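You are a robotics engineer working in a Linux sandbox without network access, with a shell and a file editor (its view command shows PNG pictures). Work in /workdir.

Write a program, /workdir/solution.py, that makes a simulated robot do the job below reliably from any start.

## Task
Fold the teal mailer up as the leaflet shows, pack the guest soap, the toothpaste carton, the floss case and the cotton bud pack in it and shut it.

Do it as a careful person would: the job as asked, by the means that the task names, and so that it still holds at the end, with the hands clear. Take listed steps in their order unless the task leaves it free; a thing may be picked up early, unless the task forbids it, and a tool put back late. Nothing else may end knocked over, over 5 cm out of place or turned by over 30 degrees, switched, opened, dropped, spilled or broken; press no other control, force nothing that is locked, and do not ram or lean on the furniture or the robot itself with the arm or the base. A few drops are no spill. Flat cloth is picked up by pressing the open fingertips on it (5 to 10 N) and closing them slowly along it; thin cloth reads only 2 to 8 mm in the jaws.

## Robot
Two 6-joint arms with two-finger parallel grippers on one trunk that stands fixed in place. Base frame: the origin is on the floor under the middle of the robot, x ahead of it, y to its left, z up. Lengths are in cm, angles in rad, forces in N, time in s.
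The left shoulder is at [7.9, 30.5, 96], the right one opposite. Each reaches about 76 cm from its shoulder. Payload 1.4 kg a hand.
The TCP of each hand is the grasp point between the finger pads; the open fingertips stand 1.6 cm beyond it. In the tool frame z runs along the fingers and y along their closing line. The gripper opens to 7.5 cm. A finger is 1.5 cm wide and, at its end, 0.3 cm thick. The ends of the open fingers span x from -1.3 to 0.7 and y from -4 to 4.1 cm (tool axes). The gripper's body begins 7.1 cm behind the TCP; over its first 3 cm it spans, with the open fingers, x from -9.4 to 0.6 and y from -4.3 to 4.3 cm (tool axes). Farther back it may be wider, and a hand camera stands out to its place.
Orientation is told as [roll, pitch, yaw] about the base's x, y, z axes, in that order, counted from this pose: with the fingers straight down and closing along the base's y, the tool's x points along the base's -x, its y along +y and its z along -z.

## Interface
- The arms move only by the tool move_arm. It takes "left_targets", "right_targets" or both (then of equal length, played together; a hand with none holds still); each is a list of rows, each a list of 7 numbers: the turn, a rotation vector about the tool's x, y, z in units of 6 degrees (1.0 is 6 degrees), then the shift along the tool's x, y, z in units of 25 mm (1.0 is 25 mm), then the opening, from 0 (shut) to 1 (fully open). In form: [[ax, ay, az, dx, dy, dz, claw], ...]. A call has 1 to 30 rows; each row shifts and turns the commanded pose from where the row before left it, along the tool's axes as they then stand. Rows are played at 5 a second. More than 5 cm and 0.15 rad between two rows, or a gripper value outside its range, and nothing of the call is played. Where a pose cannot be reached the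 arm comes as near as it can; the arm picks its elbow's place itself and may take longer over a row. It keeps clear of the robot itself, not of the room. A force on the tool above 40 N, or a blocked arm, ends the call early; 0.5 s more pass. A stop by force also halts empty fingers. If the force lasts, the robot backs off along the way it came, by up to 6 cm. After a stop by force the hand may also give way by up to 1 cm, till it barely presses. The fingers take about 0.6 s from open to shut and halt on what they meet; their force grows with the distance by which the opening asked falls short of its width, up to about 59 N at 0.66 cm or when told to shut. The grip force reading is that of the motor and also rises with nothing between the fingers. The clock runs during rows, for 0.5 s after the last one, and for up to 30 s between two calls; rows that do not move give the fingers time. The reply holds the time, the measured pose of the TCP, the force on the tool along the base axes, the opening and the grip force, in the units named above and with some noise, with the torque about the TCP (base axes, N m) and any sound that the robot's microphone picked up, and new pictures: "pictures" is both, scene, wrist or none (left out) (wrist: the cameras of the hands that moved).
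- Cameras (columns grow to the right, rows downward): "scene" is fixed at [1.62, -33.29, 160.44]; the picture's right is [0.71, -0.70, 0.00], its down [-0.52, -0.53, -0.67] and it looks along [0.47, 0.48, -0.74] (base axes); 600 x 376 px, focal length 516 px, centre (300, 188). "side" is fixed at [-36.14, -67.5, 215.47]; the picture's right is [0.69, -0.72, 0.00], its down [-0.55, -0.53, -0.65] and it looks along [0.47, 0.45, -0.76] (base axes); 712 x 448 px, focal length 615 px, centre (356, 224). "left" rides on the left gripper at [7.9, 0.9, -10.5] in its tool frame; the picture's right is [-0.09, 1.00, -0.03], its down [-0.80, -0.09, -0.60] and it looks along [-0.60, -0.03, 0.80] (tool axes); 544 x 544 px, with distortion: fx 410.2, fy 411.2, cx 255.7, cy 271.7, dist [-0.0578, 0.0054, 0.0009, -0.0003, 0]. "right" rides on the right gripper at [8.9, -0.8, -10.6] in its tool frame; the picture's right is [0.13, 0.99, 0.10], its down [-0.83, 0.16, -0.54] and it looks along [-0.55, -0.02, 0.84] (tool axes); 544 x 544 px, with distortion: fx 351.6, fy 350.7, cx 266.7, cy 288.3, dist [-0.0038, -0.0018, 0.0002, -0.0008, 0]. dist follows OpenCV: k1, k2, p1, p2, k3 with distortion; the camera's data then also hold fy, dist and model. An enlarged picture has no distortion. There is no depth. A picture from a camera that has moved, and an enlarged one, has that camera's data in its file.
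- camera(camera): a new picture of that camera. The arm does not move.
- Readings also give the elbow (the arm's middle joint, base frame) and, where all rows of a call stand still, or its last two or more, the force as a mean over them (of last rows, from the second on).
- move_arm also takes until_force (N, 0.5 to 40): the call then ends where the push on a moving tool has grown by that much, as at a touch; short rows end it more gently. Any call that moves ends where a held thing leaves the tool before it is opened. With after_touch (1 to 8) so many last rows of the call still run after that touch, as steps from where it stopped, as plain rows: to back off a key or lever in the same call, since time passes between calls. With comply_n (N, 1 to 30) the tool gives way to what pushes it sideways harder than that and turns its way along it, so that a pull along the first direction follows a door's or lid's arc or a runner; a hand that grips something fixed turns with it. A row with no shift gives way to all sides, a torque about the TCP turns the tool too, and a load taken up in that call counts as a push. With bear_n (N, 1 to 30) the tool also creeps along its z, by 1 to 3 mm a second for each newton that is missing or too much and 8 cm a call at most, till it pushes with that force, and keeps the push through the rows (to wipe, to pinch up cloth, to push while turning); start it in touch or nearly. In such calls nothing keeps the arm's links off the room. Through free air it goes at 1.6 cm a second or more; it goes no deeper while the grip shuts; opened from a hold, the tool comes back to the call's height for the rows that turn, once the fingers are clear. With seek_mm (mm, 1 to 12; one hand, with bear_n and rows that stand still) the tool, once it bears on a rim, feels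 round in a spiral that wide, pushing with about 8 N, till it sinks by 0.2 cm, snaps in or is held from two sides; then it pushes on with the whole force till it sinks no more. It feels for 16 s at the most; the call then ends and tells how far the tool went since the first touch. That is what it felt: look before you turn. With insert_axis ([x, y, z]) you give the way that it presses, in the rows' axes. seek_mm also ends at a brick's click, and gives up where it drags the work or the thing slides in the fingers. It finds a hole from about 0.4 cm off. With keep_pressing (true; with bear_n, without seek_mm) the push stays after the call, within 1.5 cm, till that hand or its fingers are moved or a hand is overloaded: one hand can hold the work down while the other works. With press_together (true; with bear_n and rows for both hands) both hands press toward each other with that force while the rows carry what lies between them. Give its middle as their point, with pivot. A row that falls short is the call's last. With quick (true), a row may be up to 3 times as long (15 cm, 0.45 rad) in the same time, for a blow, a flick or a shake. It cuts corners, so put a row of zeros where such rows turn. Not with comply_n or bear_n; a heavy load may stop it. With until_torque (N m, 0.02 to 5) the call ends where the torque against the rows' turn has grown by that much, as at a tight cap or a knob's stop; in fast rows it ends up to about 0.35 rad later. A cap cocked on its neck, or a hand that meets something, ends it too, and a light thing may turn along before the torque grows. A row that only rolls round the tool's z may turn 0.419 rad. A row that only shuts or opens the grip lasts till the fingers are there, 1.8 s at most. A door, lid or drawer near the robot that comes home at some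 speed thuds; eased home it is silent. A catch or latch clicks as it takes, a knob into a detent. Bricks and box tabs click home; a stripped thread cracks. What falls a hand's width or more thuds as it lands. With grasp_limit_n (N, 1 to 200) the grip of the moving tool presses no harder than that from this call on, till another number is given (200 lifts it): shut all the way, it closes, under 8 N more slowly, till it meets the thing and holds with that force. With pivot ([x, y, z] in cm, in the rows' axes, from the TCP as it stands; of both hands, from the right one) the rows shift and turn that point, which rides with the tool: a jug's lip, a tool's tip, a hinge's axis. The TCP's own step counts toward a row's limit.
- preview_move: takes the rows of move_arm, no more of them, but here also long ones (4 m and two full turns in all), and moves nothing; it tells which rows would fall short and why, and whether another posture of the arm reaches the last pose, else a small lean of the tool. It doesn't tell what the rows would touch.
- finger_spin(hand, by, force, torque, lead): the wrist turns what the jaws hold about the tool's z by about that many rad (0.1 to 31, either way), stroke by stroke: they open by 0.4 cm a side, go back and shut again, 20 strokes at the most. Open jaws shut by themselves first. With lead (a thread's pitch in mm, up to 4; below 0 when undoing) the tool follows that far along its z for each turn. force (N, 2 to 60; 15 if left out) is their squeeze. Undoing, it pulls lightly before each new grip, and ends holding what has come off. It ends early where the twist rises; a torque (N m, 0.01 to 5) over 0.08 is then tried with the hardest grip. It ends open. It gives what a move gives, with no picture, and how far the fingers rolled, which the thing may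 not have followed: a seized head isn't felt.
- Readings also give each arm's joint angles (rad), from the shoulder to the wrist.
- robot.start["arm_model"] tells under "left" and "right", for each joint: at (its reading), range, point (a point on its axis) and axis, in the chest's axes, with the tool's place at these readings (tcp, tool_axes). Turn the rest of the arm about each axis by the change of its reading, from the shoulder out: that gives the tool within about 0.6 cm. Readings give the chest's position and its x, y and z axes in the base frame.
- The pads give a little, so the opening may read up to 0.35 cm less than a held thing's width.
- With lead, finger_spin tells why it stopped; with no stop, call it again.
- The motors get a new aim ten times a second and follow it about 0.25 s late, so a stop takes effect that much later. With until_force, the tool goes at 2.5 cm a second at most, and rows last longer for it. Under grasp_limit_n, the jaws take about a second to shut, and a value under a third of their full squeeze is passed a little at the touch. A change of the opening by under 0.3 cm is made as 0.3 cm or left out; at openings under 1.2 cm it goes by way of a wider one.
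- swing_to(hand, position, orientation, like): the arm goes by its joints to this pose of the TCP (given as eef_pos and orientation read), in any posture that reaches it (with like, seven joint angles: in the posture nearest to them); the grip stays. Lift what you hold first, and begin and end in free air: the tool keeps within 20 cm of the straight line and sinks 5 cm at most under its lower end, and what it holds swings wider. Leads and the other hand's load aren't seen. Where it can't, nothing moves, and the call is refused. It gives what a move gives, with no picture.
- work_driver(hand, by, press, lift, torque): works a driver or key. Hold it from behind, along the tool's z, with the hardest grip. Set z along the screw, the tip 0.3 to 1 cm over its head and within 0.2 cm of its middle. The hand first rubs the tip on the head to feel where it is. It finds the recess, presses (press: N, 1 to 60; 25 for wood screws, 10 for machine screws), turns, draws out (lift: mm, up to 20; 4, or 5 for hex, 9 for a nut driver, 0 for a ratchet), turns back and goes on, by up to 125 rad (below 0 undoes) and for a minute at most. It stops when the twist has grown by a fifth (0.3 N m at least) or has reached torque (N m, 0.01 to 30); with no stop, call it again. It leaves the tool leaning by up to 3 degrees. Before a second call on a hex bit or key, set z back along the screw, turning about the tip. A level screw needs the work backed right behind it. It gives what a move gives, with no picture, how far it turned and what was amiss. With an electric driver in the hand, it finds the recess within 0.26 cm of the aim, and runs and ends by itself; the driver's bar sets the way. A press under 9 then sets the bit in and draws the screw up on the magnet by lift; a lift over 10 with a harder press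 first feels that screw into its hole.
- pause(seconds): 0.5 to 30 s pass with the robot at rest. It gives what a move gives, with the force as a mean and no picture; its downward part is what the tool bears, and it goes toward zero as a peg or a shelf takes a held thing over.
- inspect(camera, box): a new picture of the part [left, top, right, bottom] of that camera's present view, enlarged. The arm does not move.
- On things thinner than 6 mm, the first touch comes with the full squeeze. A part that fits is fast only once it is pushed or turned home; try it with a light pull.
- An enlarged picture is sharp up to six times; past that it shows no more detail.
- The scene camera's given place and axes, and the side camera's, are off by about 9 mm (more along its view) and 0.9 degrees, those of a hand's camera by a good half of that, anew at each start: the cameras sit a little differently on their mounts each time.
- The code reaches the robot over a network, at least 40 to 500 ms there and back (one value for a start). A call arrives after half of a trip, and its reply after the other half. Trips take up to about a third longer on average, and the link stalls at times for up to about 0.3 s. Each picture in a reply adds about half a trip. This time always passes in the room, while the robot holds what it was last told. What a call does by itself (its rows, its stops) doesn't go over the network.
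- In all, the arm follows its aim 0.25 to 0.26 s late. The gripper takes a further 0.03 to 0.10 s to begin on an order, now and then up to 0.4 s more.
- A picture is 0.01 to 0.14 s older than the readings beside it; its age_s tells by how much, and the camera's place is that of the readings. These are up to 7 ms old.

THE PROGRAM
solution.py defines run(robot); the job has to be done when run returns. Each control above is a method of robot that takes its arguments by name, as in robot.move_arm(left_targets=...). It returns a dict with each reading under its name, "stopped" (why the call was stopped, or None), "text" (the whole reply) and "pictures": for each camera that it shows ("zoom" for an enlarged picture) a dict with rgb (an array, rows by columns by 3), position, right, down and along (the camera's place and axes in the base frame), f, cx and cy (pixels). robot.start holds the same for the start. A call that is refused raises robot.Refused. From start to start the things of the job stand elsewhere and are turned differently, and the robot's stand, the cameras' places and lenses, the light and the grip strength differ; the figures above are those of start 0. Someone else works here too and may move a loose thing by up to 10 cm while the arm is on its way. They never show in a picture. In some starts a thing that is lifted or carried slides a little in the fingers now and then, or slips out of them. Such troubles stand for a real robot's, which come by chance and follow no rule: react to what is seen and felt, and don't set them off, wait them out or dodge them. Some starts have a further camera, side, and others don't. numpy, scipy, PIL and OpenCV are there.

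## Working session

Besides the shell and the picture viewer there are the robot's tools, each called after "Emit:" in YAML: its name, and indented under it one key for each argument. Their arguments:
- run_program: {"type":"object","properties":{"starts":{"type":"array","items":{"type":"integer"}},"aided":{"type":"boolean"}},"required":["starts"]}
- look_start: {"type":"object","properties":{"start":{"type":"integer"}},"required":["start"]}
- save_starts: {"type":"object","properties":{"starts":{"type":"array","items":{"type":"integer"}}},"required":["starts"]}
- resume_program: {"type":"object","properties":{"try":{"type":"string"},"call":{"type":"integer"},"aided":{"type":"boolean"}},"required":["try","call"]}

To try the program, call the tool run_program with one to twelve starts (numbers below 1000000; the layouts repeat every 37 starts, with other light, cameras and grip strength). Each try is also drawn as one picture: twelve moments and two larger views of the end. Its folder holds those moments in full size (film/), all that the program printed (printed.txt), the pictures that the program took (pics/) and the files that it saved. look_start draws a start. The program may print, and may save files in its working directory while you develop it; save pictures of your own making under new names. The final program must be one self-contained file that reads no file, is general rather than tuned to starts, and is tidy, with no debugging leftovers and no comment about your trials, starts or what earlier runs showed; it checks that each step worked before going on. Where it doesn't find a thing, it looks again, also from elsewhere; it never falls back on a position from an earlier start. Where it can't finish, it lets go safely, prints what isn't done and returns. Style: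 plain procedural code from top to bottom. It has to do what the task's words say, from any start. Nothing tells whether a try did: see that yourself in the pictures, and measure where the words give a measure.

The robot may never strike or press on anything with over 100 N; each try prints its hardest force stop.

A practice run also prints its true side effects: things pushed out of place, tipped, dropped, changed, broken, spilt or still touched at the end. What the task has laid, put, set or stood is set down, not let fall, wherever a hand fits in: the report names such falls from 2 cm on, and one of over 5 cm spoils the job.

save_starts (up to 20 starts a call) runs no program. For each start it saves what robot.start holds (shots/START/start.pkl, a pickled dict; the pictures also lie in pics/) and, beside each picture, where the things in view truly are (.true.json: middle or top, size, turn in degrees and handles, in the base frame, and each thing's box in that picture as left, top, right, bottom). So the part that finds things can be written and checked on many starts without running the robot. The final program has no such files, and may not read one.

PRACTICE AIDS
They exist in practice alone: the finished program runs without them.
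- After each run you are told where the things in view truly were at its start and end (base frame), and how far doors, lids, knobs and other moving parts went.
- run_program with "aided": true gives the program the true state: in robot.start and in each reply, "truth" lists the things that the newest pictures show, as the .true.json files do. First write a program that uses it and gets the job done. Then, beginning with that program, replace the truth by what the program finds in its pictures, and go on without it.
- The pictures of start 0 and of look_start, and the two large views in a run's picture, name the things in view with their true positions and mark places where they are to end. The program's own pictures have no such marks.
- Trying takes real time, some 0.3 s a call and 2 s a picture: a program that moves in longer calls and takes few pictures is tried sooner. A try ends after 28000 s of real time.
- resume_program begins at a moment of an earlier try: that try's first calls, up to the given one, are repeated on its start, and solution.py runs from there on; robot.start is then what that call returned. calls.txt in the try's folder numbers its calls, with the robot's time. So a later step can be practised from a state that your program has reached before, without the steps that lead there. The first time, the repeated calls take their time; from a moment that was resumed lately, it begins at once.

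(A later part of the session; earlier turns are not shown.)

```bash
cd /workdir && ls -la . src dev runs && cat mk.py && cat src/10_geom.py src/20_arm.py
```

```text
.:
total 103868
drwxr-xr-x  8 agent agent     4096 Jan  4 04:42 .
drwxr-xr-x 22 root  root      4096 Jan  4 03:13 ..
-rw-r--r--  1 agent agent 97131676 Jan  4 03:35 cal.pkl
drwxr-xr-x  2 agent agent     4096 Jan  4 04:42 dev
-rw-r--r--  1 agent agent  1061197 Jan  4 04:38 m.png
-rw-r--r--  1 agent agent  1184069 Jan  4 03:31 m2.png
-rwxr-xr-x  1 agent agent      627 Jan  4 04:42 mk.py
-rwxr-xr-x  1 agent agent       55 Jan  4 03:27 mk.sh
-rw-r--r--  1 agent agent      726 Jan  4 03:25 mont.py
-rw-r--r--  1 agent agent  6852728 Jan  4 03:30 mosaic.npy
drwxr-xr-x  2 agent agent     4096 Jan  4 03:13 pics
drwxr-xr-x 21 agent agent     4096 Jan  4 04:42 runs
drwxr-xr-x 22 agent agent     4096 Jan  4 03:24 shots
-rw-r--r--  1 agent agent    73727 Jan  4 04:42 solution.py
drwxr-xr-x  2 agent agent     4096 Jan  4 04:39 src
drwxr-xr-x  3 agent agent     4096 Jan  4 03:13 start0

dev:
total 3332
drwxr-xr-x 2 agent agent    4096 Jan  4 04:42 .
drwxr-xr-x 8 agent agent    4096 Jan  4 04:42 ..
-rw-r--r-- 1 agent agent     448 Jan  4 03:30 a1.py
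-rw-r--r-- 1 agent agent    2538 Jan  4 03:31 a2.py
-rw-r--r-- 1 agent agent    1139 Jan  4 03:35 a3.py
-rw-r--r-- 1 agent agent    1991 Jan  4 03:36 a4.py
-rw-r--r-- 1 agent agent    1799 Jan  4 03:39 a5.py
-rw-r--r-- 1 agent agent     796 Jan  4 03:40 a6.py
-rw-r--r-- 1 agent agent    1798 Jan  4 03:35 an.py
-rw-r--r-- 1 agent agent    4919 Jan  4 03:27 base.py
-rw-r--r-- 1 agent agent 3270977 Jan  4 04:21 coll.pkl
-rw-r--r-- 1 agent agent    1178 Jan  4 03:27 e1.py
-rw-r--r-- 1 agent agent     815 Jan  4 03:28 e2.py
-rw-r--r-- 1 agent agent     671 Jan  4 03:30 e3.py
-rw-r--r-- 1 agent agent    1399 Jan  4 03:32 e4.py
-rw-r--r-- 1 agent agent    1079 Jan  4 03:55 k1.py
-rw-r--r-- 1 agent agent    1203 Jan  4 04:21 k2.py
-rw-r--r-- 1 agent agent    2339 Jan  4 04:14 k3.py
-rw-r--r-- 1 agent agent    2355 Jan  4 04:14 k3b.py
-rw-r--r-- 1 agent agent    2833 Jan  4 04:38 k4.py
-rw-r--r-- 1 agent agent    4331 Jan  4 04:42 lib.py
-rw-r--r-- 1 agent agent     847 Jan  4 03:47 pics.py
-rw-r--r-- 1 agent agent     858 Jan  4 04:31 tops.py
-rw-r--r-- 1 agent agent     920 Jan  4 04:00 trace.py
-rw-r--r-- 1 agent agent    7997 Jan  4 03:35 vis.py
-rw-r--r-- 1 agent agent    1088 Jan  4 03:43 x1.py
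-rw-r--r-- 1 agent agent    1114 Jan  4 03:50 x2.py
-rw-r--r-- 1 agent agent    1515 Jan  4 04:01 x3.py
-rw-r--r-- 1 agent agent    1788 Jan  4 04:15 x4.py
-rw-r--r-- 1 agent agent    1619 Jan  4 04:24 x5.py
-rw-r--r-- 1 agent agent     587 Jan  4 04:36 x6.py
-rw-r--r-- 1 agent agent     334 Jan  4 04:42 x7.py

runs:
total 84
drwxr-xr-x 21 agent agent 4096 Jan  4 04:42 .
drwxr-xr-x  8 agent agent 4096 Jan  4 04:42 ..
drwxr-xr-x  4 agent agent 4096 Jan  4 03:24 002_start0
drwxr-xr-x  4 agent agent 4096 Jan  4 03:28 003_start0
drwxr-xr-x  4 agent agent 4096 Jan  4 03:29 004_start0
drwxr-xr-x  4 agent agent 4096 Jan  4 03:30 005_start0
drwxr-xr-x  4 agent agent 4096 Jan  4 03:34 006_start0
drwxr-xr-x  4 agent agent 4096 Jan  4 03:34 006_start2
drwxr-xr-x  4 agent agent 4096 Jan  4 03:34 006_start3
drwxr-xr-x  4 agent agent 4096 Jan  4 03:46 007_start2
drwxr-xr-x  4 agent agent 4096 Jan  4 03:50 008_start2
drwxr-xr-x  4 agent agent 4096 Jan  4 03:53 009_start2
drwxr-xr-x  4 agent agent 4096 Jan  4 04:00 010_start2
drwxr-xr-x  4 agent agent 4096 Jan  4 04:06 011_start2
drwxr-xr-x  3 agent agent 4096 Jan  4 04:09 012_start2
drwxr-xr-x  3 agent agent 4096 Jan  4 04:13 013_start2
drwxr-xr-x  3 agent agent 4096 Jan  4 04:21 014_start2
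drwxr-xr-x  4 agent agent 4096 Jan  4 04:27 015_start2
drwxr-xr-x  4 agent agent 4096 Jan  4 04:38 016_start12
drwxr-xr-x  4 agent agent 4096 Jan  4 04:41 017_start12
drwxr-xr-x  4 agent agent 4096 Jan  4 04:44 018_start12

src:
total 64
drwxr-xr-x 2 agent agent  4096 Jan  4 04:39 .
drwxr-xr-x 8 agent agent  4096 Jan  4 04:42 ..
-rw-r--r-- 1 agent agent  2601 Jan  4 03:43 10_geom.py
-rw-r--r-- 1 agent agent  5042 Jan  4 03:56 20_arm.py
-rw-r--r-- 1 agent agent  4559 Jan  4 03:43 30_move.py
-rw-r--r-- 1 agent agent  3238 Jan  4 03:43 40_see.py
-rw-r--r-- 1 agent agent  3630 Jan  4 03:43 50_model.py
-rw-r--r-- 1 agent agent  5118 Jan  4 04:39 55_room.py
-rw-r--r-- 1 agent agent 11844 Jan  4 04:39 60_calib.py
-rw-r--r-- 1 agent agent  5188 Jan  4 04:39 90_dev.py
#!/usr/bin/env python3
"""mk.py exp.py [run_dir tag]: build a dev solution.py"""
import sys,glob,pickle,base64
src=''.join(open(f).read() for f in sorted(glob.glob('/workdir/src/[0-8]*.py')))+open('/workdir/src/90_dev.py').read()
res=None
if len(sys.argv)>2:
    d=glob.glob(f'/workdir/runs/{sys.argv[2]}*')[0]
    n,b=pickle.load(open(d+'/snaps.pkl','rb'))[sys.argv[3]]; res=(n,base64.b64encode(b).decode()); print('resume',d.split('/')[-1],n)
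src+=f'RESUME = {res!r}\n'+open('/workdir/dev/lib.py').read()+open('/workdir/dev/'+sys.argv[1]).read()
compile(src,'solution.py','exec'); open('/workdir/solution.py','w').write(src)
import math
from types import SimpleNamespace

import cv2
import numpy as np
from scipy.ndimage import map_coordinates
from scipy.optimize import least_squares
from scipy.spatial.transform import Rotation

HANDS = ("left", "right")
UP = np.array([0.0, 0.0, 1.0])
S = SimpleNamespace()  # all that the program knows about the robot and the job


class Failed(Exception):
    """A step could not be done."""


# ---------------------------------------------------------------- geometry

def unit(v):
    v = np.asarray(v, float)
    return v / (np.linalg.norm(v) + 1e-12)


def cross(a, b):
    return np.array([a[1] * b[2] - a[2] * b[1], a[2] * b[0] - a[0] * b[2], a[0] * b[1] - a[1] * b[0]])


def rot(v):
    """Rotation matrix of a rotation vector."""
    a = math.sqrt(v[0] * v[0] + v[1] * v[1] + v[2] * v[2])
    if a < 1e-12:
        return np.eye(3)
    x, y, z, c, s = v[0] / a, v[1] / a, v[2] / a, math.cos(a), math.sin(a)
    t = 1 - c
    return np.array([[c + x * x * t, x * y * t - z * s, x * z * t + y * s],
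                     [x * y * t + z * s, c + y * y * t, y * z * t - x * s],
                     [x * z * t - y * s, y * z * t + x * s, c + z * z * t]])


def turn(axis, degrees):
    return rot(unit(axis) * math.radians(degrees))


def rotvec(R):
    v = np.array([R[2, 1] - R[1, 2], R[0, 2] - R[2, 0], R[1, 0] - R[0, 1]]) / 2
    s, c = math.sqrt(v @ v), (R[0, 0] + R[1, 1] + R[2, 2] - 1) / 2
    if c < -0.9:
        return Rotation.from_matrix(R).as_rotvec()
    return v * (math.atan2(s, c) / s) if s > 1e-9 else v


def pose(R=None, p=(0, 0, 0)):
    T = np.eye(4)
    if R is not None:
        T[:3, :3] = R
    T[:3, 3] = p
    return T


def inv(T):
    return pose(T[:3, :3].T, -T[:3, :3].T @ T[:3, 3])


def apply(T, X):
    return np.asarray(X, float) @ T[:3, :3].T + T[:3, 3]


def nudge(x):
    """Pose of a shift x[:3] and a rotation vector x[3:]."""
    return pose(rot(x[3:6]), x[:3])


def offset(T):
    return np.concatenate([T[:3, 3], rotvec(T[:3, :3])])


def shifted(T, d):
    return pose(T[:3, :3], T[:3, 3] + np.asarray(d, float))


def blend(A, B, t):
    return pose(A[:3, :3] @ rot(t * rotvec(A[:3, :3].T @ B[:3, :3])), A[:3, 3] + t * (B[:3, 3] - A[:3, 3]))


def upright(x, y, z, yaw):
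    return pose(turn(UP, yaw), (x, y, z))


def yaw_of(T):
    return math.degrees(math.atan2(T[1, 0], T[0, 0]))


def wrap(degrees):
    return (degrees + 180) % 360 - 180


def heading(degrees):
    return np.array([math.cos(math.radians(degrees)), math.sin(math.radians(degrees)), 0.0])


def orthonormal(R):
    u, _, vt = np.linalg.svd(R)
    return u @ vt


# ---------------------------------------------------------------- arm model

JOINTS = [0, 1, 3, 4, 5, 6]
TOOL_DOWN = np.diag([-1.0, 1.0, -1.0])
TIP = np.array([-0.08, 0.0, 1.6])  # middle of the shut fingers' end, tool frame
STIFFNESS = np.array([80.0, 80.0, 80.0, 10.0, 10.0, 10.0])  # of the joints, N m a radian
LINK_MASSES = (1.5, 1.0, 0.45, 0.4, 0.7)
# Errors of an arm: its mount (6), its joints' zeros (6), their sag under load (4), its camera's seat (6).
ERROR_MEAN = np.r_[np.zeros(12), np.radians([0.04, 0.04, 0.2, 0.1]), np.zeros(6)]
ERROR_SPREAD = np.r_[1.5, 1.0, 1.0, np.radians([0.5, 0.6, 0.3, 0.7, 0.8, 0.8, 3.5, 2.0, 2.5, 0.04, 0.06, 0.15, 0.2]),
                     0.4, 0.4, 0.8, np.radians([0.4, 0.4, 0.4])]


def new_arm(start, hand):
    model = start["arm_model"][hand]
    chest = pose(orthonormal(np.array(start["chest axes"]).T), start["chest position"])
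    arm = SimpleNamespace(
        at=np.array(model["at"])[JOINTS], limits=np.array(model["range"])[JOINTS],
        points=apply(chest, np.array(model["point"])[JOINTS]),
        axes=np.array([unit(chest[:3, :3] @ a) for a in np.array(model["axis"])[JOINTS]]),
        tool=chest @ pose(orthonormal(np.array(model["tool_axes"]).T), model["tcp"]),
        error=ERROR_MEAN.copy(), aim=read_pose(start, hand), grip=min(1.0, start[hand + "_gripper_width"] / 7.5),
        side=1 if hand == "left" else -1, views=[], tips=None, lens=None, seat=None)
    arm.aim_joints = np.array(start[hand + "_joint angles"])[JOINTS]
    return arm


def read_pose(reply, hand):
    return pose(Rotation.from_euler("xyz", reply[hand + "_orientation"]).as_matrix() @ TOOL_DOWN, reply[hand + "_eef_pos"])


def chain(arm, q):
    """Tool pose, joint axes and joint places at the joint angles q."""
    R, p, axes, points = np.eye(3), np.zeros(3), [], []
    for axis, point, angle in zip(arm.axes, arm.points, q - arm.at):
        axes.append(R @ axis)
        points.append(R @ point + p)
        R = R @ rot(axis * angle)
        p = points[-1] - R @ point
    return pose(R, p) @ arm.tool, np.array(axes), np.array(points)


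def gravity_load(arm, q):
    T, axes, points = chain(arm, q)
    centres = [(points[1] + points[2]) / 2, (points[2] + points[3]) / 2, points[4], points[5], apply(T, (-4.4, 0, -9))]
    load = np.zeros(4)
    for j in range(1, 5):
        lever = sum(m * (c - points[j]) for m, c in zip(LINK_MASSES[j - 1:], centres[j - 1:]))
        load[j - 1] = 0.0981 * (axes[j][1] * lever[0] - axes[j][0] * lever[1])
    return load


def mount(arm, error):
    return pose(p=arm.points[0]) @ nudge(error[:6]) @ pose(p=-arm.points[0])


def joint_slip(error, load):
    return error[6:12] + np.r_[0, error[12:16] * load, 0]


def true_pose(arm, q, error=None, load=None):
    """Where the tool really is when the motors read q."""
    error = arm.error if error is None else error
    load = gravity_load(arm, q) if load is None else load
    return mount(arm, error) @ chain(arm, q + joint_slip(error, load))[0]


def solve_chain(arm, target, q, rounds=40):
    """Joint angles for a tool pose of the ideal arm, and what is left of the distance."""
    weight, miss = np.array([1, 1, 1, 20, 20, 20.0]), 1e9
    for _ in range(rounds):
        T, axes, points = chain(arm, q)
        e = np.concatenate([target[:3, 3] - T[:3, 3], rotvec(target[:3, :3] @ T[:3, :3].T)]) * weight
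        before, miss = miss, math.sqrt(e @ e)
        if miss < 2e-3 or abs(before - miss) < 1e-4:
            break
        J = np.vstack([np.cross(axes, T[:3, 3] - points).T, axes.T]) * weight[:, None]
        step = np.linalg.solve(J.T @ J + 0.3 * np.eye(6), J.T @ e)
        q = np.clip(q + step * min(1, 0.4 / (np.abs(step).max() + 1e-9)), arm.limits[:, 0] - 0.15, arm.limits[:, 1] + 0.15)
    return q, miss


def solve(arm, target, q):
    """Motor angles that bring the tool truly to the target, and their room to the joints' ends (below 0: out of reach)."""
    real, miss = solve_chain(arm, inv(mount(arm, arm.error)) @ target, q + arm.error[6:12])
    q = real - joint_slip(arm.error, gravity_load(arm, real))
    room = min((q - arm.limits[:, 0]).min(), (arm.limits[:, 1] - q).min(), q[2] - 0.42)
    return q, room if miss < 0.02 else min(room, 0) - miss


def bearing_on(hand, target, force, point=TIP):
    """The pose to aim at so that a point of the tool, held up at the target, pushes with a force."""
    arm = S.arm[hand]
    q = solve(arm, target, arm.aim_joints)[0]
    T, axes, points = chain(arm, q)
    return true_pose(arm, q + np.cross(axes, apply(T, point) - points) @ np.asarray(force, float) / 100 / STIFFNESS)


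def motor_angles(hand):
    """The joints' readings, sharpened by the steadier reading of the tool's pose."""
    return solve_chain(S.arm[hand], read_pose(S.reply, hand), np.array(S.reply[hand + "_joint angles"])[JOINTS])[0]


def where(hand):
    return true_pose(S.arm[hand], motor_angles(hand))


def aimed(hand):
    return true_pose(S.arm[hand], S.arm[hand].aim_joints)


def width(hand):
    return S.reply[hand + "_gripper_width"]
```

```bash
cd /workdir && cat src/30_move.py src/40_see.py src/50_model.py
```

```text
# ---------------------------------------------------------------- motion

def call(name, **arguments):
    reply = getattr(S.robot, name)(**arguments)
    if "left_eef_pos" in reply:
        S.reply = reply
    return reply


def resync(hand):
    arm = S.arm[hand]
    arm.aim, arm.aim_joints = read_pose(S.reply, hand), motor_angles(hand)


def play(tracks, **options):
    """Play lists of (motor angles, opening), one for each moving hand. Tells whether all rows ran."""
    count = max(len(track) for track in tracks.values())
    for first in range(0, count, 30):
        rows = {}
        for hand, track in tracks.items():
            arm, rows[hand + "_targets"] = S.arm[hand], []
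            for i in range(first, min(first + 30, count)):
                q, grip = track[min(i, len(track) - 1)]
                T = chain(arm, q)[0]
                step = offset(inv(arm.aim) @ T)
                rows[hand + "_targets"].append([*map(float, step[3:] / math.radians(6)), *map(float, step[:3] / 2.5), float(grip)])
                arm.aim, arm.aim_joints, arm.grip = T, q, grip
        reply = call("move_arm", pictures="none", **rows, **options)
        if reply["stopped"] or any("reach" in key for key in reply):
            S.halt = reply["stopped"] or next(str(reply[key]) for key in reply if "reach" in key)
            for hand in tracks:
                resync(hand)
            return False
    return True


def steps_between(A, B, pace):
    d = offset(inv(A) @ B)
    return max(1, math.ceil(max(np.linalg.norm(d[:3]) / pace, np.linalg.norm(d[3:]) / min(0.11, 0.09 * pace)) - 1e-6))


def follow(paths, pace=2.5, grips=None, rest=0, **options):
    """Move the hands through lists of true tool poses (of equal length), at pace cm a row."""
    grips = grips or {}
    tracks = {hand: [] for hand in paths}
    last = {hand: (aimed(hand), S.arm[hand].aim_joints) for hand in paths}
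    for k in range(max(len(path) for path in paths.values())):
        goals = {hand: path[min(k, len(path) - 1)] for hand, path in paths.items()}
        count = max(steps_between(last[hand][0], goal, pace) for hand, goal in goals.items())
        for hand, goal in goals.items():
            begin, q = last[hand]
            for i in range(count):
                q, room = solve(S.arm[hand], blend(begin, goal, (i + 1) / count), q)
                if room < 0:
                    raise Failed(f"the {hand} hand cannot reach {np.round(goal[:3, 3], 1)}")
                tracks[hand].append((q, grips.get(hand, S.arm[hand].grip)))
            last[hand] = goal, q
    return play({hand: track + track[-1:] * rest for hand, track in tracks.items()}, **options)


def go(hand, *path, grip=None, **options):
    return follow({hand: path}, grips=None if grip is None else {hand: grip}, **options)


def set_grip(hand, opening, **options):
    return play({hand: [(S.arm[hand].aim_joints, opening)] * 2}, **options)


def joint_track(arm, begin, end, pace=3.0):
    """Motor angles on the straight way through joint space, in steps that a row can take."""
    count = 1
    while True:
        track = [begin + (end - begin) * i / count for i in range(count + 1)]
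        poses = [chain(arm, q)[0] for q in track]
        need = max(steps_between(a, b, pace) for a, b in zip(poses, poses[1:]))
        if need == 1:
            return track[1:]
        count = count * need if count == 1 else count + max(1, count // 6)


def swing(goals, grips=None, rest=0):
    """Move the hands through joint space to motor angles."""
    return play({hand: [(q, (grips or {}).get(hand, S.arm[hand].grip))
                        for q in joint_track(S.arm[hand], S.arm[hand].aim_joints, goal) + [goal] * rest]
                 for hand, goal in goals.items()})


def posture(hand, target):
    """Motor angles for a true tool pose, found from a plain posture, and their room."""
    arm = S.arm[hand]
    bearing = math.atan2(target[1, 3] - arm.points[0][1], target[0, 3] - arm.points[0][0])
    roll = math.radians(wrap(math.degrees(math.atan2(-target[0, 1], target[1, 1]) - bearing)))
    return solve(arm, target, np.array([-arm.side * bearing, 0.6, 1.5, 0.8, 1.57, arm.side * roll]))


def tool(tip, facing, lean=0.0, toward=0.0, point=TIP):
    """Tool pose with a point of it at tip. Upright, its camera would look toward the heading facing;
    the fingers then lean by some degrees so that they point toward another heading."""
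    R = turn(cross(heading(toward), UP), lean) @ turn(UP, facing) @ TOOL_DOWN
    return pose(R, np.asarray(tip, float) - R @ point)


# ---------------------------------------------------------------- cameras

def camera_pose(picture):
    return pose(orthonormal(np.array([picture["right"], picture["down"], picture["along"]]).T), picture["position"])


def project(lens, camera, X):
    c = (np.asarray(X, float) - camera[:3, 3]) @ camera[:3, :3]
    z = np.maximum(c[..., 2], 0.5)
    x, y = c[..., 0] / z, c[..., 1] / z
    if lens.get("dist") is not None:
        k1, k2, p1, p2, k3 = lens["dist"]
        r2 = np.minimum(x * x + y * y, 2.0)
        d = 1 + r2 * (k1 + r2 * (k2 + r2 * k3))
        x, y = x * d + 2 * p1 * x * y + p2 * (r2 + 2 * x * x), y * d + p1 * (r2 + 2 * y * y) + 2 * p2 * x * y
    return np.stack([lens["f"] * x + lens["cx"] - 0.5, lens.get("fy", lens["f"]) * y + lens["cy"] - 0.5], -1)


def hand_hulls(opening):
    """Corner points of the convex pieces of a gripper, in its tool frame."""
    cuts = [(1.6, -0.7, 0.22), (-1.0, -3.1, 0.65), (-3.5, -5.5, 1.55), (-5.3, -9.4, 2.3), (-6.6, -9.4, 2.3)]
    hulls = [[(x, s * (opening / 2 + y), z) for z, back, thick in pair for x in (back, 0.6) for y in (0, thick)]
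             for s in (1, -1) for pair in zip(cuts, cuts[1:])]
    hulls.append([(x, y, z) for x in (-9.4, 0.7) for y in (-4.4, 4.4) for z in (-6.2, -9.5)])
    return [np.array(hull, float) for hull in hulls]


def cover(lens, camera, hulls, grow):
    """Mask of what some convex pieces cover in a picture."""
    mask = np.zeros(lens["rgb"].shape[:2], np.uint8)
    for hull in hulls:
        if ((hull - camera[:3, 3]) @ camera[:3, 2]).max() > 1:
            cv2.fillConvexPoly(mask, cv2.convexHull(np.clip(project(lens, camera, hull), -9999, 9999).astype(np.int32)), 1)
    return cv2.dilate(mask, np.ones((2 * grow + 1, 2 * grow + 1), np.uint8)) > 0


def smooth(rgb, sigma):
    return cv2.GaussianBlur(rgb.astype(np.float32), (0, 0), sigma)


def teal_mask(rgb):
    r, g, b = cv2.split(smooth(rgb, 1.0))
    return (g - r > 0.17 * (g + r) + 2) & (b < 1.35 * g) & (b > 0.6 * g)


def sample(image, uv, outside=0.0):
    return map_coordinates(image, [uv[..., 1], uv[..., 0]], order=1, cval=outside)


def find_steps(image, uv, normals, reach):
    """Places near uv where the image falls most steeply along the normals, and by how much."""
    t = np.arange(-reach - 1, reach + 1.01, 0.5)
    values = sample(image, uv[:, None] + t[None, :, None] * normals[:, None], np.nan)
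    fall, t = np.nan_to_num(values[:, :-4] - values[:, 4:]), t[2:-2]
    best = np.argmax(fall * (1 - 0.3 * (t / reach) ** 2), 1)
    i, k = np.clip(best, 1, len(t) - 2), np.arange(len(uv))
    a, b, c = fall[k, i - 1], fall[k, i], fall[k, i + 1]
    shift = t[i] + 0.25 * np.clip((a - c) / np.minimum(a - 2 * b + c, -1e-6), -2, 2)
    return uv + shift[:, None] * normals, np.where(best == i, b, 0)


def edge_normals(lens, camera, X, along, outward):
    uv = project(lens, camera, X)
    tangent = project(lens, camera, X + 0.05 * along) - uv
    normals = np.c_[tangent[:, 1], -tangent[:, 0]] / (np.linalg.norm(tangent, axis=1)[:, None] + 1e-9)
    return uv, normals * np.sign(np.sum(normals * (project(lens, camera, X + 0.05 * outward) - uv), 1))[:, None]


def hidden(mask, uv):
    return sample(mask.astype(np.float32), uv, 1.0) > 0.01


# ---------------------------------------------------------------- the mailer
# Its frame lies in the middle of the floor panel: x to its right, y to its back, z up.

HALF = 0.15  # half the board's thickness


def mirrored(points):
    return points + [(-x, y) for x, y in points[::-1]]


def cut_panels():
    """For each panel: its parent, a point of its crease, the way it extends from there, and its outline when flat."""
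    panels = {
        "floor": (None, (0, 0), (0, 1), mirrored([(10.33, -5.9), (10.33, 5.9)])),
        "front": ("floor", (0, -5.9), (0, -1), mirrored([(0.55, -11.05), (0.95, -11.45), (1.1, -12.0), (10.12, -12.0), (10.12, -5.9)])),
        "back": ("floor", (0, 5.9), (0, 1), mirrored([(10.12, 5.9), (10.12, 12.0)])),
        "lid": ("back", (0, 12.0), (0, 1), mirrored([(9.34, 12.0), (9.34, 23.53)])),
        "flap": ("lid", (0, 23.45), (0, 1), mirrored([(8.82, 23.45), (8.82, 26.8), (8.65, 27.64), (8.18, 28.36), (7.46, 28.83), (6.62, 29.0)]))}
    ear = [(9.98, 6.23), (15.17, 6.23), (15.59, 6.64), (15.59, 10.24), (13.1, 11.62), (9.98, 11.85)]
    wing = [(9.2, 12.28), (9.95, 12.38), (11.0, 12.86), (12.0, 13.68), (12.85, 14.65), (13.7, 15.85), (14.49, 17.17), (14.49, 21.0), (9.2, 22.9)]
    for side, s in (("right ", 1), ("left ", -1)):
        for name, parent, crease, outline in (
                ("front ear", "front", 9.98, [(x, -y) for x, y in ear]), ("back ear", "back", 9.98, ear),
                ("outer", "floor", 10.33, [(10.33, -6.04), (16.58, -6.04), (16.58, 6.04), (10.33, 6.04)]),
                ("rim", side + "outer", 16.42, [(16.42, -5.66), (17.1, -5.64), (17.1, 5.64), (16.42, 5.66)]),
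                ("inner", side + "rim", 17.1, [(17.1, -5.64), (23.16, -5.34), (23.16, 5.34), (17.1, 5.64)]),
                ("wing", "lid", 9.2, wing)):
            panels[side + name] = (parent, (s * crease, 0), (s, 0), [(s * x, y) for x, y in outline])
    return {name: SimpleNamespace(parent=parent, crease=np.array([*crease, 0.0]), way=np.array([*way, 0.0]), outline=np.array(outline, float))
            for name, (parent, crease, way, outline) in panels.items()}


PANELS = cut_panels()


def panel_poses(box, angles):
    """For each panel, the pose that takes its flat coordinates to the base frame."""
    poses = {}
    for name, panel in PANELS.items():
        R = turn(cross(panel.way, UP), angles.get(name, 0.0))
        poses[name] = poses[panel.parent] @ pose(R, panel.crease - R @ panel.crease) if panel.parent else box
    return poses


def border(outline, gap=0.5):
    """Points along an outline, with the outward direction at each."""
    sign = np.sign(np.sum(outline[:, 0] * np.roll(outline[:, 1], -1) - outline[:, 1] * np.roll(outline[:, 0], -1)))
    points, normals = [], []
    for a, b in zip(outline, np.roll(outline, -1, 0)):
        count = max(1, int(np.linalg.norm(b - a) / gap))
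        points += [(*(a + (i + 0.5) / count * (b - a)), 0.0) for i in range(count)]
        normals += [sign * unit([b[1] - a[1], a[0] - b[0], 0])] * count
    return np.array(points), np.array(normals)


def within(outline, point):
    return cv2.pointPolygonTest(outline.astype(np.float32), (float(point[0]), float(point[1])), False) >= 0


def blank_border():
    points, normals = map(np.concatenate, zip(*[border(panel.outline) for panel in PANELS.values()]))
    free = np.array([not any(within(panel.outline, p) for panel in PANELS.values()) for p in points + 0.6 * normals])
    tab = (np.abs(points[:, 0]) > 23) & (np.abs(np.abs(points[:, 1]) - 3.1) < 1.4)
    return points[free & ~tab] + HALF * UP, normals[free & ~tab]


BLANK, BLANK_OUT = blank_border()
```

```bash
cd /workdir && cat src/55_room.py src/60_calib.py
```

```text
# ---------------------------------------------------------------- keeping clear

FINGER_CUTS = [(1.6, -0.7, 0.22), (-1.0, -3.1, 0.65), (-3.5, -5.5, 1.55), (-5.3, -9.4, 2.3)]  # z, back edge, thickness
BODY_BALLS = np.array([(x, y, -8.0, 1.5) for x in (-8.1, -4.4, -0.7) for y in (-3.1, 0, 3.1)] + [(-4.4, 0, z, 3.1) for z in (-11, -14, -17)]
                      + [(x, 0, -12.6, 0.8) for x in (0, 2, 4, 6)] + [(9.0, 0, -11.8, 2.0)])
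WRIST_BALLS = np.array([(3.5, 0, 0, 3.2), (7.0, 0, 0, 3.5), (6.5, 0, -2.5, 2.9), (0.5, 1.2, -5.5, 3.6), (0.5, -1.2, -5.5, 3.6)])


def finger_balls():
    z = np.array([1.45, 0.7, -0.2, -1.2, -2.4, -3.7, -5.2])
    back, thick = (np.interp(-z, [-cut[0] for cut in FINGER_CUTS], [cut[i] for cut in FINGER_CUTS]) for i in (1, 2))
    return np.array([(x, t / 2, h, t / 2) for h, b, t in zip(z, back, thick)
                     for x in np.linspace(b + t / 2, 0.55 - t / 2, 2 + int(-b / 2))])


FINGER_BALLS = finger_balls()


def arm_balls(hand, q, opening):
    """Balls (x, y, z, radius) that fill an arm; those of the fingers come first."""
    arm = S.arm[hand]
    T, axes, points = chain(arm, q + arm.error[6:12])
    finger = FINGER_BALLS + (0, 3.75 * opening, 0, 0)
    gripper = np.vstack([finger, finger * (1, -1, 1, 1), BODY_BALLS])
    wrist, out = apply(T, (-4.4, 0, -16.6)), axes[4] * arm.side
    down = unit(wrist - points[3] - out * (out @ (wrist - points[3])))
    links = [(*(a + t * (b - a)), 3.8) for a, b in ((points[3], points[2]), (points[2], points[1])) for t in np.linspace(0, 1, 6)]
    balls = np.vstack([np.c_[apply(T, gripper[:, :3]), gripper[:, 3]],
                       np.c_[WRIST_BALLS[:, :3] @ np.array([out, cross(down, out), down]) + wrist, WRIST_BALLS[:, 3]], links])
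    balls[:, :3] = apply(mount(arm, arm.error), balls[:, :3])
    return balls


def panel_gaps(balls, poses):
    """For each panel, how far the nearest of some balls is from it."""
    gaps = {}
    for name, T in poses.items():
        p, outline = (balls[:, :3] - T[:3, 3]) @ T[:3, :3], PANELS[name].outline
        beside = np.maximum(0, np.maximum(outline.min(0) - p[:, :2], p[:, :2] - outline.max(0)))
        gaps[name] = (np.sqrt((beside ** 2).sum(1) + p[:, 2] ** 2) - balls[:, 3]).min() - HALF
    return gaps


def ball_gap(a, b):
    return (np.linalg.norm(a[:, None, :3] - b[None, :, :3], axis=2) - a[:, None, 3] - b[None, :, 3]).min()


def other(hand):
    return HANDS[hand == "left"]


def gaps(hand, q, opening):
    """How far an arm is from the mailer, the other arm, the things on the table, the leaflet and the trunk."""
    balls, mate = arm_balls(hand, q, opening), S.arm[other(hand)]
    near = balls[:-6]
    return np.array([min(panel_gaps(near, panel_poses(S.box, S.angles)).values()),
                     ball_gap(balls, arm_balls(other(hand), mate.aim_joints, mate.grip)),
                     (near[:, 2] - near[:, 3]).min() - S.table - 2.5,
                     (np.maximum(62 - near[:, 0], near[:, 2] - S.table - 34) - near[:, 3]).min(),
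                     (np.maximum(near[:, 0] - 12, near[:, 2] - 104) - near[:, 3]).min()])


def free_way(hand, begin, end, opening, need):
    count = 2 + int(np.abs((end - begin) * (45, 45, 35, 25, 20, 13)).max() / 2.5)
    return all((gaps(hand, begin + (end - begin) * t, opening) >= need).all()
               for t in sorted(np.linspace(0, 1, count + 1)[1:-1], key=lambda t: abs(t - 0.5)))


def travel(hand, goal, grip=None, rest=0):
    """Move a hand to motor angles on a way that is clear of everything."""
    arm, rng = S.arm[hand], np.random.default_rng(0)
    begin, opening = arm.aim_joints, arm.grip if grip is None else grip
    wide = max(opening, arm.grip)
    need = np.minimum(2.0, np.minimum(gaps(hand, begin, wide), gaps(hand, goal, wide)) - 0.3)
    ways = [[goal]]
    for spread in np.repeat([0.15, 0.3, 0.5], 40):
        lifted = [np.clip(q + rng.normal((-0.4 * spread, -spread, 0, 0, 0, 0), spread), *(arm.limits + (0.05, -0.05)).T) for q in (begin, goal)]
        ways += [[(lifted[0] + lifted[1]) / 2, goal], lifted + [goal]]
    for way in ways:
        if all(q[2] > 0.45 and (gaps(hand, q, wide) >= need).all() for q in way[:-1]) and all(
                free_way(hand, a, b, wide, need) for a, b in zip([begin] + way, way)):
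            track = [q for a, b in zip([begin] + way, way) for q in joint_track(arm, a, b)] + [goal] * rest
            if not play({hand: [(q, opening) for q in track]}):
                raise Failed(f"the {hand} arm was stopped on its way: {S.halt}")
            return
    raise Failed(f"there is no clear way for the {hand} arm")


def reach(hand, target, grip=None, back=5.0):
    """Bring a hand to a pose; it comes the last centimetres along its fingers."""
    q, room = posture(hand, target @ pose(p=(0, 0, -back)))
    if room < 0:
        raise Failed(f"the {hand} hand cannot reach {np.round(target[:3, 3], 1)}")
    travel(hand, q, grip)
    go(hand, target, pace=1.5)


def withdraw(hand, back=5.0, grip=None):
    """Draw a hand back along its fingers."""
    go(hand, where(hand) @ pose(p=(0, 0, -back)), pace=1.5, grip=grip)


# ---------------------------------------------------------------- the flat blank as a calibration target

def shift_scores(image, inside, outside, shifts):
    return (sample(image, inside[None] + shifts[:, None]) - sample(image, outside[None] + shifts[:, None])).sum(1)


def fit_blank(picture, camera, blocked, search):
    """Pose of a camera in the flat blank's frame, refined from a guess that may be some pixels off, and its covariance."""
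    r, g, _ = cv2.split(smooth(picture["rgb"], 0.7))
    teal, along = teal_mask(picture["rgb"]), np.cross(UP, BLANK_OUT)
    if (teal & ~blocked).sum() < 800:
        return None
    level = np.median((g - r)[teal])
    if search:
        vote = cv2.GaussianBlur(np.where(blocked, 0, np.where(teal, 1, -1)).astype(np.float32), (0, 0), 2)
        shifts = np.array([(a, b) for a in range(-search, search + 1, 4) for b in range(-search, search + 1, 4)])
        guesses = []
        for roll in (-6, -3, 0, 3, 6):
            rolled = camera @ pose(turn(UP, roll))
            uv, n = edge_normals(picture, rolled, BLANK[::2], along[::2], BLANK_OUT[::2])
            scores = shift_scores(vote, uv - 7 * n, uv + 7 * n, shifts)
            du, dv = shifts[scores.argmax()] / picture["f"]
            guesses.append((scores.max(), rolled @ pose(rot([dv, -du, 0]))))
        camera = max(guesses, key=lambda guess: guess[0])[1]
    guess, prior = camera, np.diag([0.3] * 3 + [120.0] * 3)
    for reach in (16, 12, 8, 6, 4, 3, 3):
        uv, n = edge_normals(picture, camera, BLANK, along, BLANK_OUT)
        found, fall = find_steps(g - r, uv, n, reach)
        seen = ~hidden(blocked, found) & (apply(inv(camera), BLANK)[:, 2] > 3)
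        k = seen & (fall > 0.2 * level)
        if k.sum() < 40:
            return None
        for _ in range(3):
            miss = np.sum((project(picture, camera, BLANK[k]) - found[k]) * n[k], 1)
            J = np.array([np.sum((project(picture, camera @ nudge(e), BLANK[k]) - found[k]) * n[k], 1) - miss
                          for e in np.eye(6) * 1e-4]).T / 1e-4
            weight = 1 / (1 + (5 * miss / reach) ** 2)
            information = J.T @ (J * weight[:, None]) + prior
            camera = camera @ nudge(-np.linalg.solve(information, J.T @ (weight * miss) + prior @ offset(inv(guess) @ camera)))
    good = (np.abs(miss) < 0.8).sum()
    if good < 40 or good < 0.55 * seen.sum():
        return None
    return camera, 0.5 * np.linalg.inv(information), good


def top_view(picture, camera, image, height, corner, size, cell):
    """An image of a camera as it lies on a level plane; x runs along the rows, y along the columns."""
    x, y = np.meshgrid(corner[0] + cell * np.arange(size[0]), corner[1] + cell * np.arange(size[1]), indexing="ij")
    uv = project(picture, camera, np.stack([x, y, np.full_like(x, height)], -1)).astype(np.float32)
    return cv2.remap(image, uv[..., 0], uv[..., 1], cv2.INTER_LINEAR)


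def search_blank(picture, camera, height):
    """Rough pose of the flat blank in a picture of a fixed camera."""
    cell, corner, half = 0.6, np.array([-20.0, -85.0]), 56
    vote = top_view(picture, camera, np.where(teal_mask(picture["rgb"]), 1, -0.6).astype(np.float32), height, corner, (230, 284), cell)
    best = -np.inf, None
    for yaw in range(0, 360, 3):
        shape = np.zeros((2 * half + 1, 2 * half + 1), np.uint8)
        for panel in PANELS.values():
            cv2.fillPoly(shape, [np.round((panel.outline @ turn(UP, yaw)[:2, :2].T)[:, ::-1] / cell + half).astype(np.int32)], 1)
        halo = cv2.dilate(shape, np.ones((9, 9), np.uint8))
        scores = cv2.matchTemplate(vote, 2.0 * shape.astype(np.float32) - halo, cv2.TM_CCORR)
        if scores.max() > best[0]:
            x, y = corner + cell * (np.array(np.unravel_index(scores.argmax(), scores.shape)) + half)
            best = scores.max(), upright(x, y, height, yaw)
    return best[1]


def finger_edges():
    """Points on the open fingertips' outline as the hand's camera sees it, with the edges' directions."""
    points, along, outward = [], [], []
    for s in (1, -1):
        corners = np.array([(0.55, s * 4.39, -1.0), (0.55, s * 3.97, 1.6), (0.55, s * 3.75, 1.6), (-0.7, s * 3.75, 1.6), (-3.1, s * 3.75, -1.0)])
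        for a, b, out, places in zip(corners, corners[1:], ((0, s, 0), (1, 0, 1), (0, -s, 0), (0, -s, 0)),
                                     (np.linspace(0.3, 0.92, 8), np.linspace(0.25, 0.65, 5), np.linspace(0.25, 0.85, 5), np.linspace(0.1, 0.6, 4))):
            points += [a + t * (b - a) for t in places]
            along += [unit(b - a)] * len(places)
            outward += [unit(out)] * len(places)
    return np.array(points), np.array(along), np.array(outward)


def find_fingertips(arm, pictures):
    """Match the open fingertips' outline, which stays dark in all of a hand's pictures."""
    gray = smooth(np.max([p["rgb"].max(2) for p in pictures], 0), 0.6)
    points, along, outward = finger_edges()
    uv, normals = edge_normals(pictures[0], arm.seat, points, along, outward)
    shifts = np.array([(a, b) for a in range(-45, 46) for b in range(-45, 46)], float)
    dark = -np.log(np.minimum(gray, 2.2 * np.median(sample(gray, uv + (0, 70) - 12 * normals))) + 5)
    found, fall = np.zeros_like(uv), np.zeros(len(uv))
    for finger in (points[:, 1] > 0, points[:, 1] < 0):
        u, n = uv[finger], normals[finger]
        shift = shifts[shift_scores(dark, u - 2 * n, u + 2 * n, shifts).argmax()]
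        found[finger], fall[finger] = find_steps(-gray, u + shift, n, 3)
    arm.tips = points[fall > 4], found[fall > 4], normals[fall > 4]


def arm_misfit(arm, error, places):
    """How badly a set of errors explains what the hand's camera saw."""
    seat = arm.seat @ nudge(error[16:])
    misfit = [(error - ERROR_MEAN) / ERROR_SPREAD]
    for view in arm.views:
        predicted = inv(places[view.place]) @ true_pose(arm, view.joints, error, view.load) @ seat
        misfit.append(view.weight @ offset(inv(view.camera) @ predicted))
    if arm.tips is not None:
        points, found, normals = arm.tips
        misfit.append(np.sum((project(arm.lens, seat, points) - found) * normals, 1))
    return np.concatenate(misfit)


def calibrate():
    """Fit both arms' errors, the table's height and each place at which the blank was seen."""
    count, size = len(S.places), len(ERROR_MEAN)
    before = np.array([(T[0, 3], T[1, 3], yaw_of(T)) for T in S.places])

    def unpack(x):
        return [upright(a, b, x[-1], yaw) for a, b, yaw in x[2 * size:-1].reshape(count, 3)]

    def misfit(x):
        places = unpack(x)
        return np.concatenate([arm_misfit(S.arm[hand], x[i * size:(i + 1) * size], places) for i, hand in enumerate(HANDS)]
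                              + [(x[2 * size:-1] - before.ravel()) / 5, [(x[-1] - S.rough_height) / 1.0]])

    x = np.concatenate([S.arm[hand].error for hand in HANDS] + [before.ravel(), [S.places[-1][2, 3]]])
    scale = np.concatenate([ERROR_SPREAD, ERROR_SPREAD, np.ones(3 * count + 1)])
    for robust in (False, True):
        x = least_squares(misfit, x, x_scale=scale, loss="soft_l1" if robust else "linear", f_scale=2.0, max_nfev=5).x
    for i, hand in enumerate(HANDS):
        S.arm[hand].error = x[i * size:(i + 1) * size]
    S.places = unpack(x)
    S.box, S.table = S.places[-1], x[-1] - HALF
    for fixed in S.fixed.values():
        if fixed.in_blank is not None:
            fixed.pose = S.places[fixed.place] @ fixed.in_blank


def hand_camera(hand):
    arm = S.arm[hand]
    return where(hand) @ arm.seat @ nudge(arm.error[16:])


def shoot(name):
    return call("camera", camera=name)["pictures"][name]


def view_blank(hand, search):
    """Take a picture of the flat blank with a hand's camera and keep what it tells of the arm."""
    arm, picture = S.arm[hand], shoot(hand)
    blocked = cover(picture, arm.seat, hand_hulls(width(hand)), 16)
    fit = fit_blank(picture, inv(S.places[-1]) @ hand_camera(hand), blocked, search)
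    if fit is not None:
        joints = motor_angles(hand)
        covariance = fit[1] + np.diag([0.06 ** 2] * 3 + [math.radians(0.12) ** 2] * 3)
        arm.views.append(SimpleNamespace(camera=fit[0], weight=np.linalg.cholesky(np.linalg.inv(covariance)).T,
                                         joints=joints, load=gravity_load(arm, joints), place=len(S.places) - 1))
    return picture


def park_joints(hand):
    side = S.arm[hand].side
    return posture(hand, tool((30, 44 * side, 97), 20 * side))[0]


def park(*hands, grip=1.0):
    swing({hand: park_joints(hand) for hand in hands}, {hand: grip for hand in hands})


def find_blank():
    """Find the flat blank in the fixed cameras, which also tells how these truly stand."""
    found = []
    for name, fixed in S.fixed.items():
        picture = shoot(name)
        fixed.picture = picture
        guess = search_blank(picture, fixed.pose, S.rough_height)
        fit = fit_blank(picture, inv(guess) @ fixed.pose, np.zeros(picture["rgb"].shape[:2], bool), 0)
        if fit is not None:
            fixed.in_blank, fixed.place = fit[0], len(S.places)
            found.append((fit[2], guess))
    if not found:
        return False
    S.places.append(max(found, key=lambda f: f[0])[1])
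    S.box = S.places[-1]
    return True


def viewing_postures(hand, count, rng):
    """Varied postures from which a hand's camera sees much of the blank."""
    arm, centre, candidates = S.arm[hand], apply(S.box, (0, 6, 0)), []
    bearing = math.degrees(math.atan2(centre[1] - arm.points[0][1], centre[0] - arm.points[0][0]))
    border_points = apply(S.box, BLANK[::4])
    for _ in range(1500):
        R = tool((0, 0, 0), bearing + rng.uniform(-95, 95), rng.uniform(0, 50), bearing + rng.uniform(-110, 110))[:3, :3]
        eye = centre + np.r_[rng.uniform(-9, 9, 2), 0] - rng.uniform(26, 46) * (R @ unit([-0.35, 0, 0.94]))
        T = pose(R, eye - R @ arm.seat[:3, 3])
        uv = project(arm.lens, T @ arm.seat, border_points)
        visible = np.mean((uv.min(1) > 10) & (uv[:, 0] < 534) & (uv[:, 1] < 290))
        if T[2, 3] > centre[2] + 11 and 22 < T[0, 3] < 50 and T[1, 3] * arm.side > -12 and visible > 0.5:
            q, room = posture(hand, T)
            if room > 0.1:
                candidates.append(q)
                if len(candidates) >= 8 * count:
                    break
    chosen = []
    while candidates and len(chosen) < count:
        known = chosen + [view.joints for view in arm.views] or [arm.aim_joints]
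        chosen.append(candidates.pop(int(np.argmax([min(np.linalg.norm((q - k) * (2, 1, 1, 1, 1, 0.6)) for k in known) for q in candidates]))))
    ordered = [arm.aim_joints]
    while chosen:
        ordered.append(chosen.pop(int(np.argmin([np.abs(q - ordered[-1]).max() for q in chosen]))))
    return ordered[1:]


def survey(count):
    """Look at the flat blank from several postures of each arm, and calibrate the arms on it."""
    rng = np.random.default_rng(len(S.places))
    for hand in HANDS:
        arm, pictures = S.arm[hand], []
        for q in viewing_postures(hand, count, rng):
            swing({hand: q}, {hand: 1.0}, rest=2)
            pictures.append(view_blank(hand, 24 if arm.tips is not None else 56))
        if arm.tips is None and pictures:
            find_fingertips(arm, pictures)
        park(hand)
    calibrate()


def begin(robot):
    start = robot.start
    S.robot, S.reply, S.halt = robot, start, None
    S.arm = {hand: new_arm(start, hand) for hand in HANDS}
    for hand, arm in S.arm.items():
        arm.lens = start["pictures"][hand]
        arm.seat = inv(arm.aim) @ camera_pose(arm.lens)
    S.fixed = {name: SimpleNamespace(pose=camera_pose(picture), stated=camera_pose(picture), in_blank=None)
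               for name, picture in start["pictures"].items() if name not in HANDS}
    S.places, S.rough_height, S.angles = [], 74.0, {}
```

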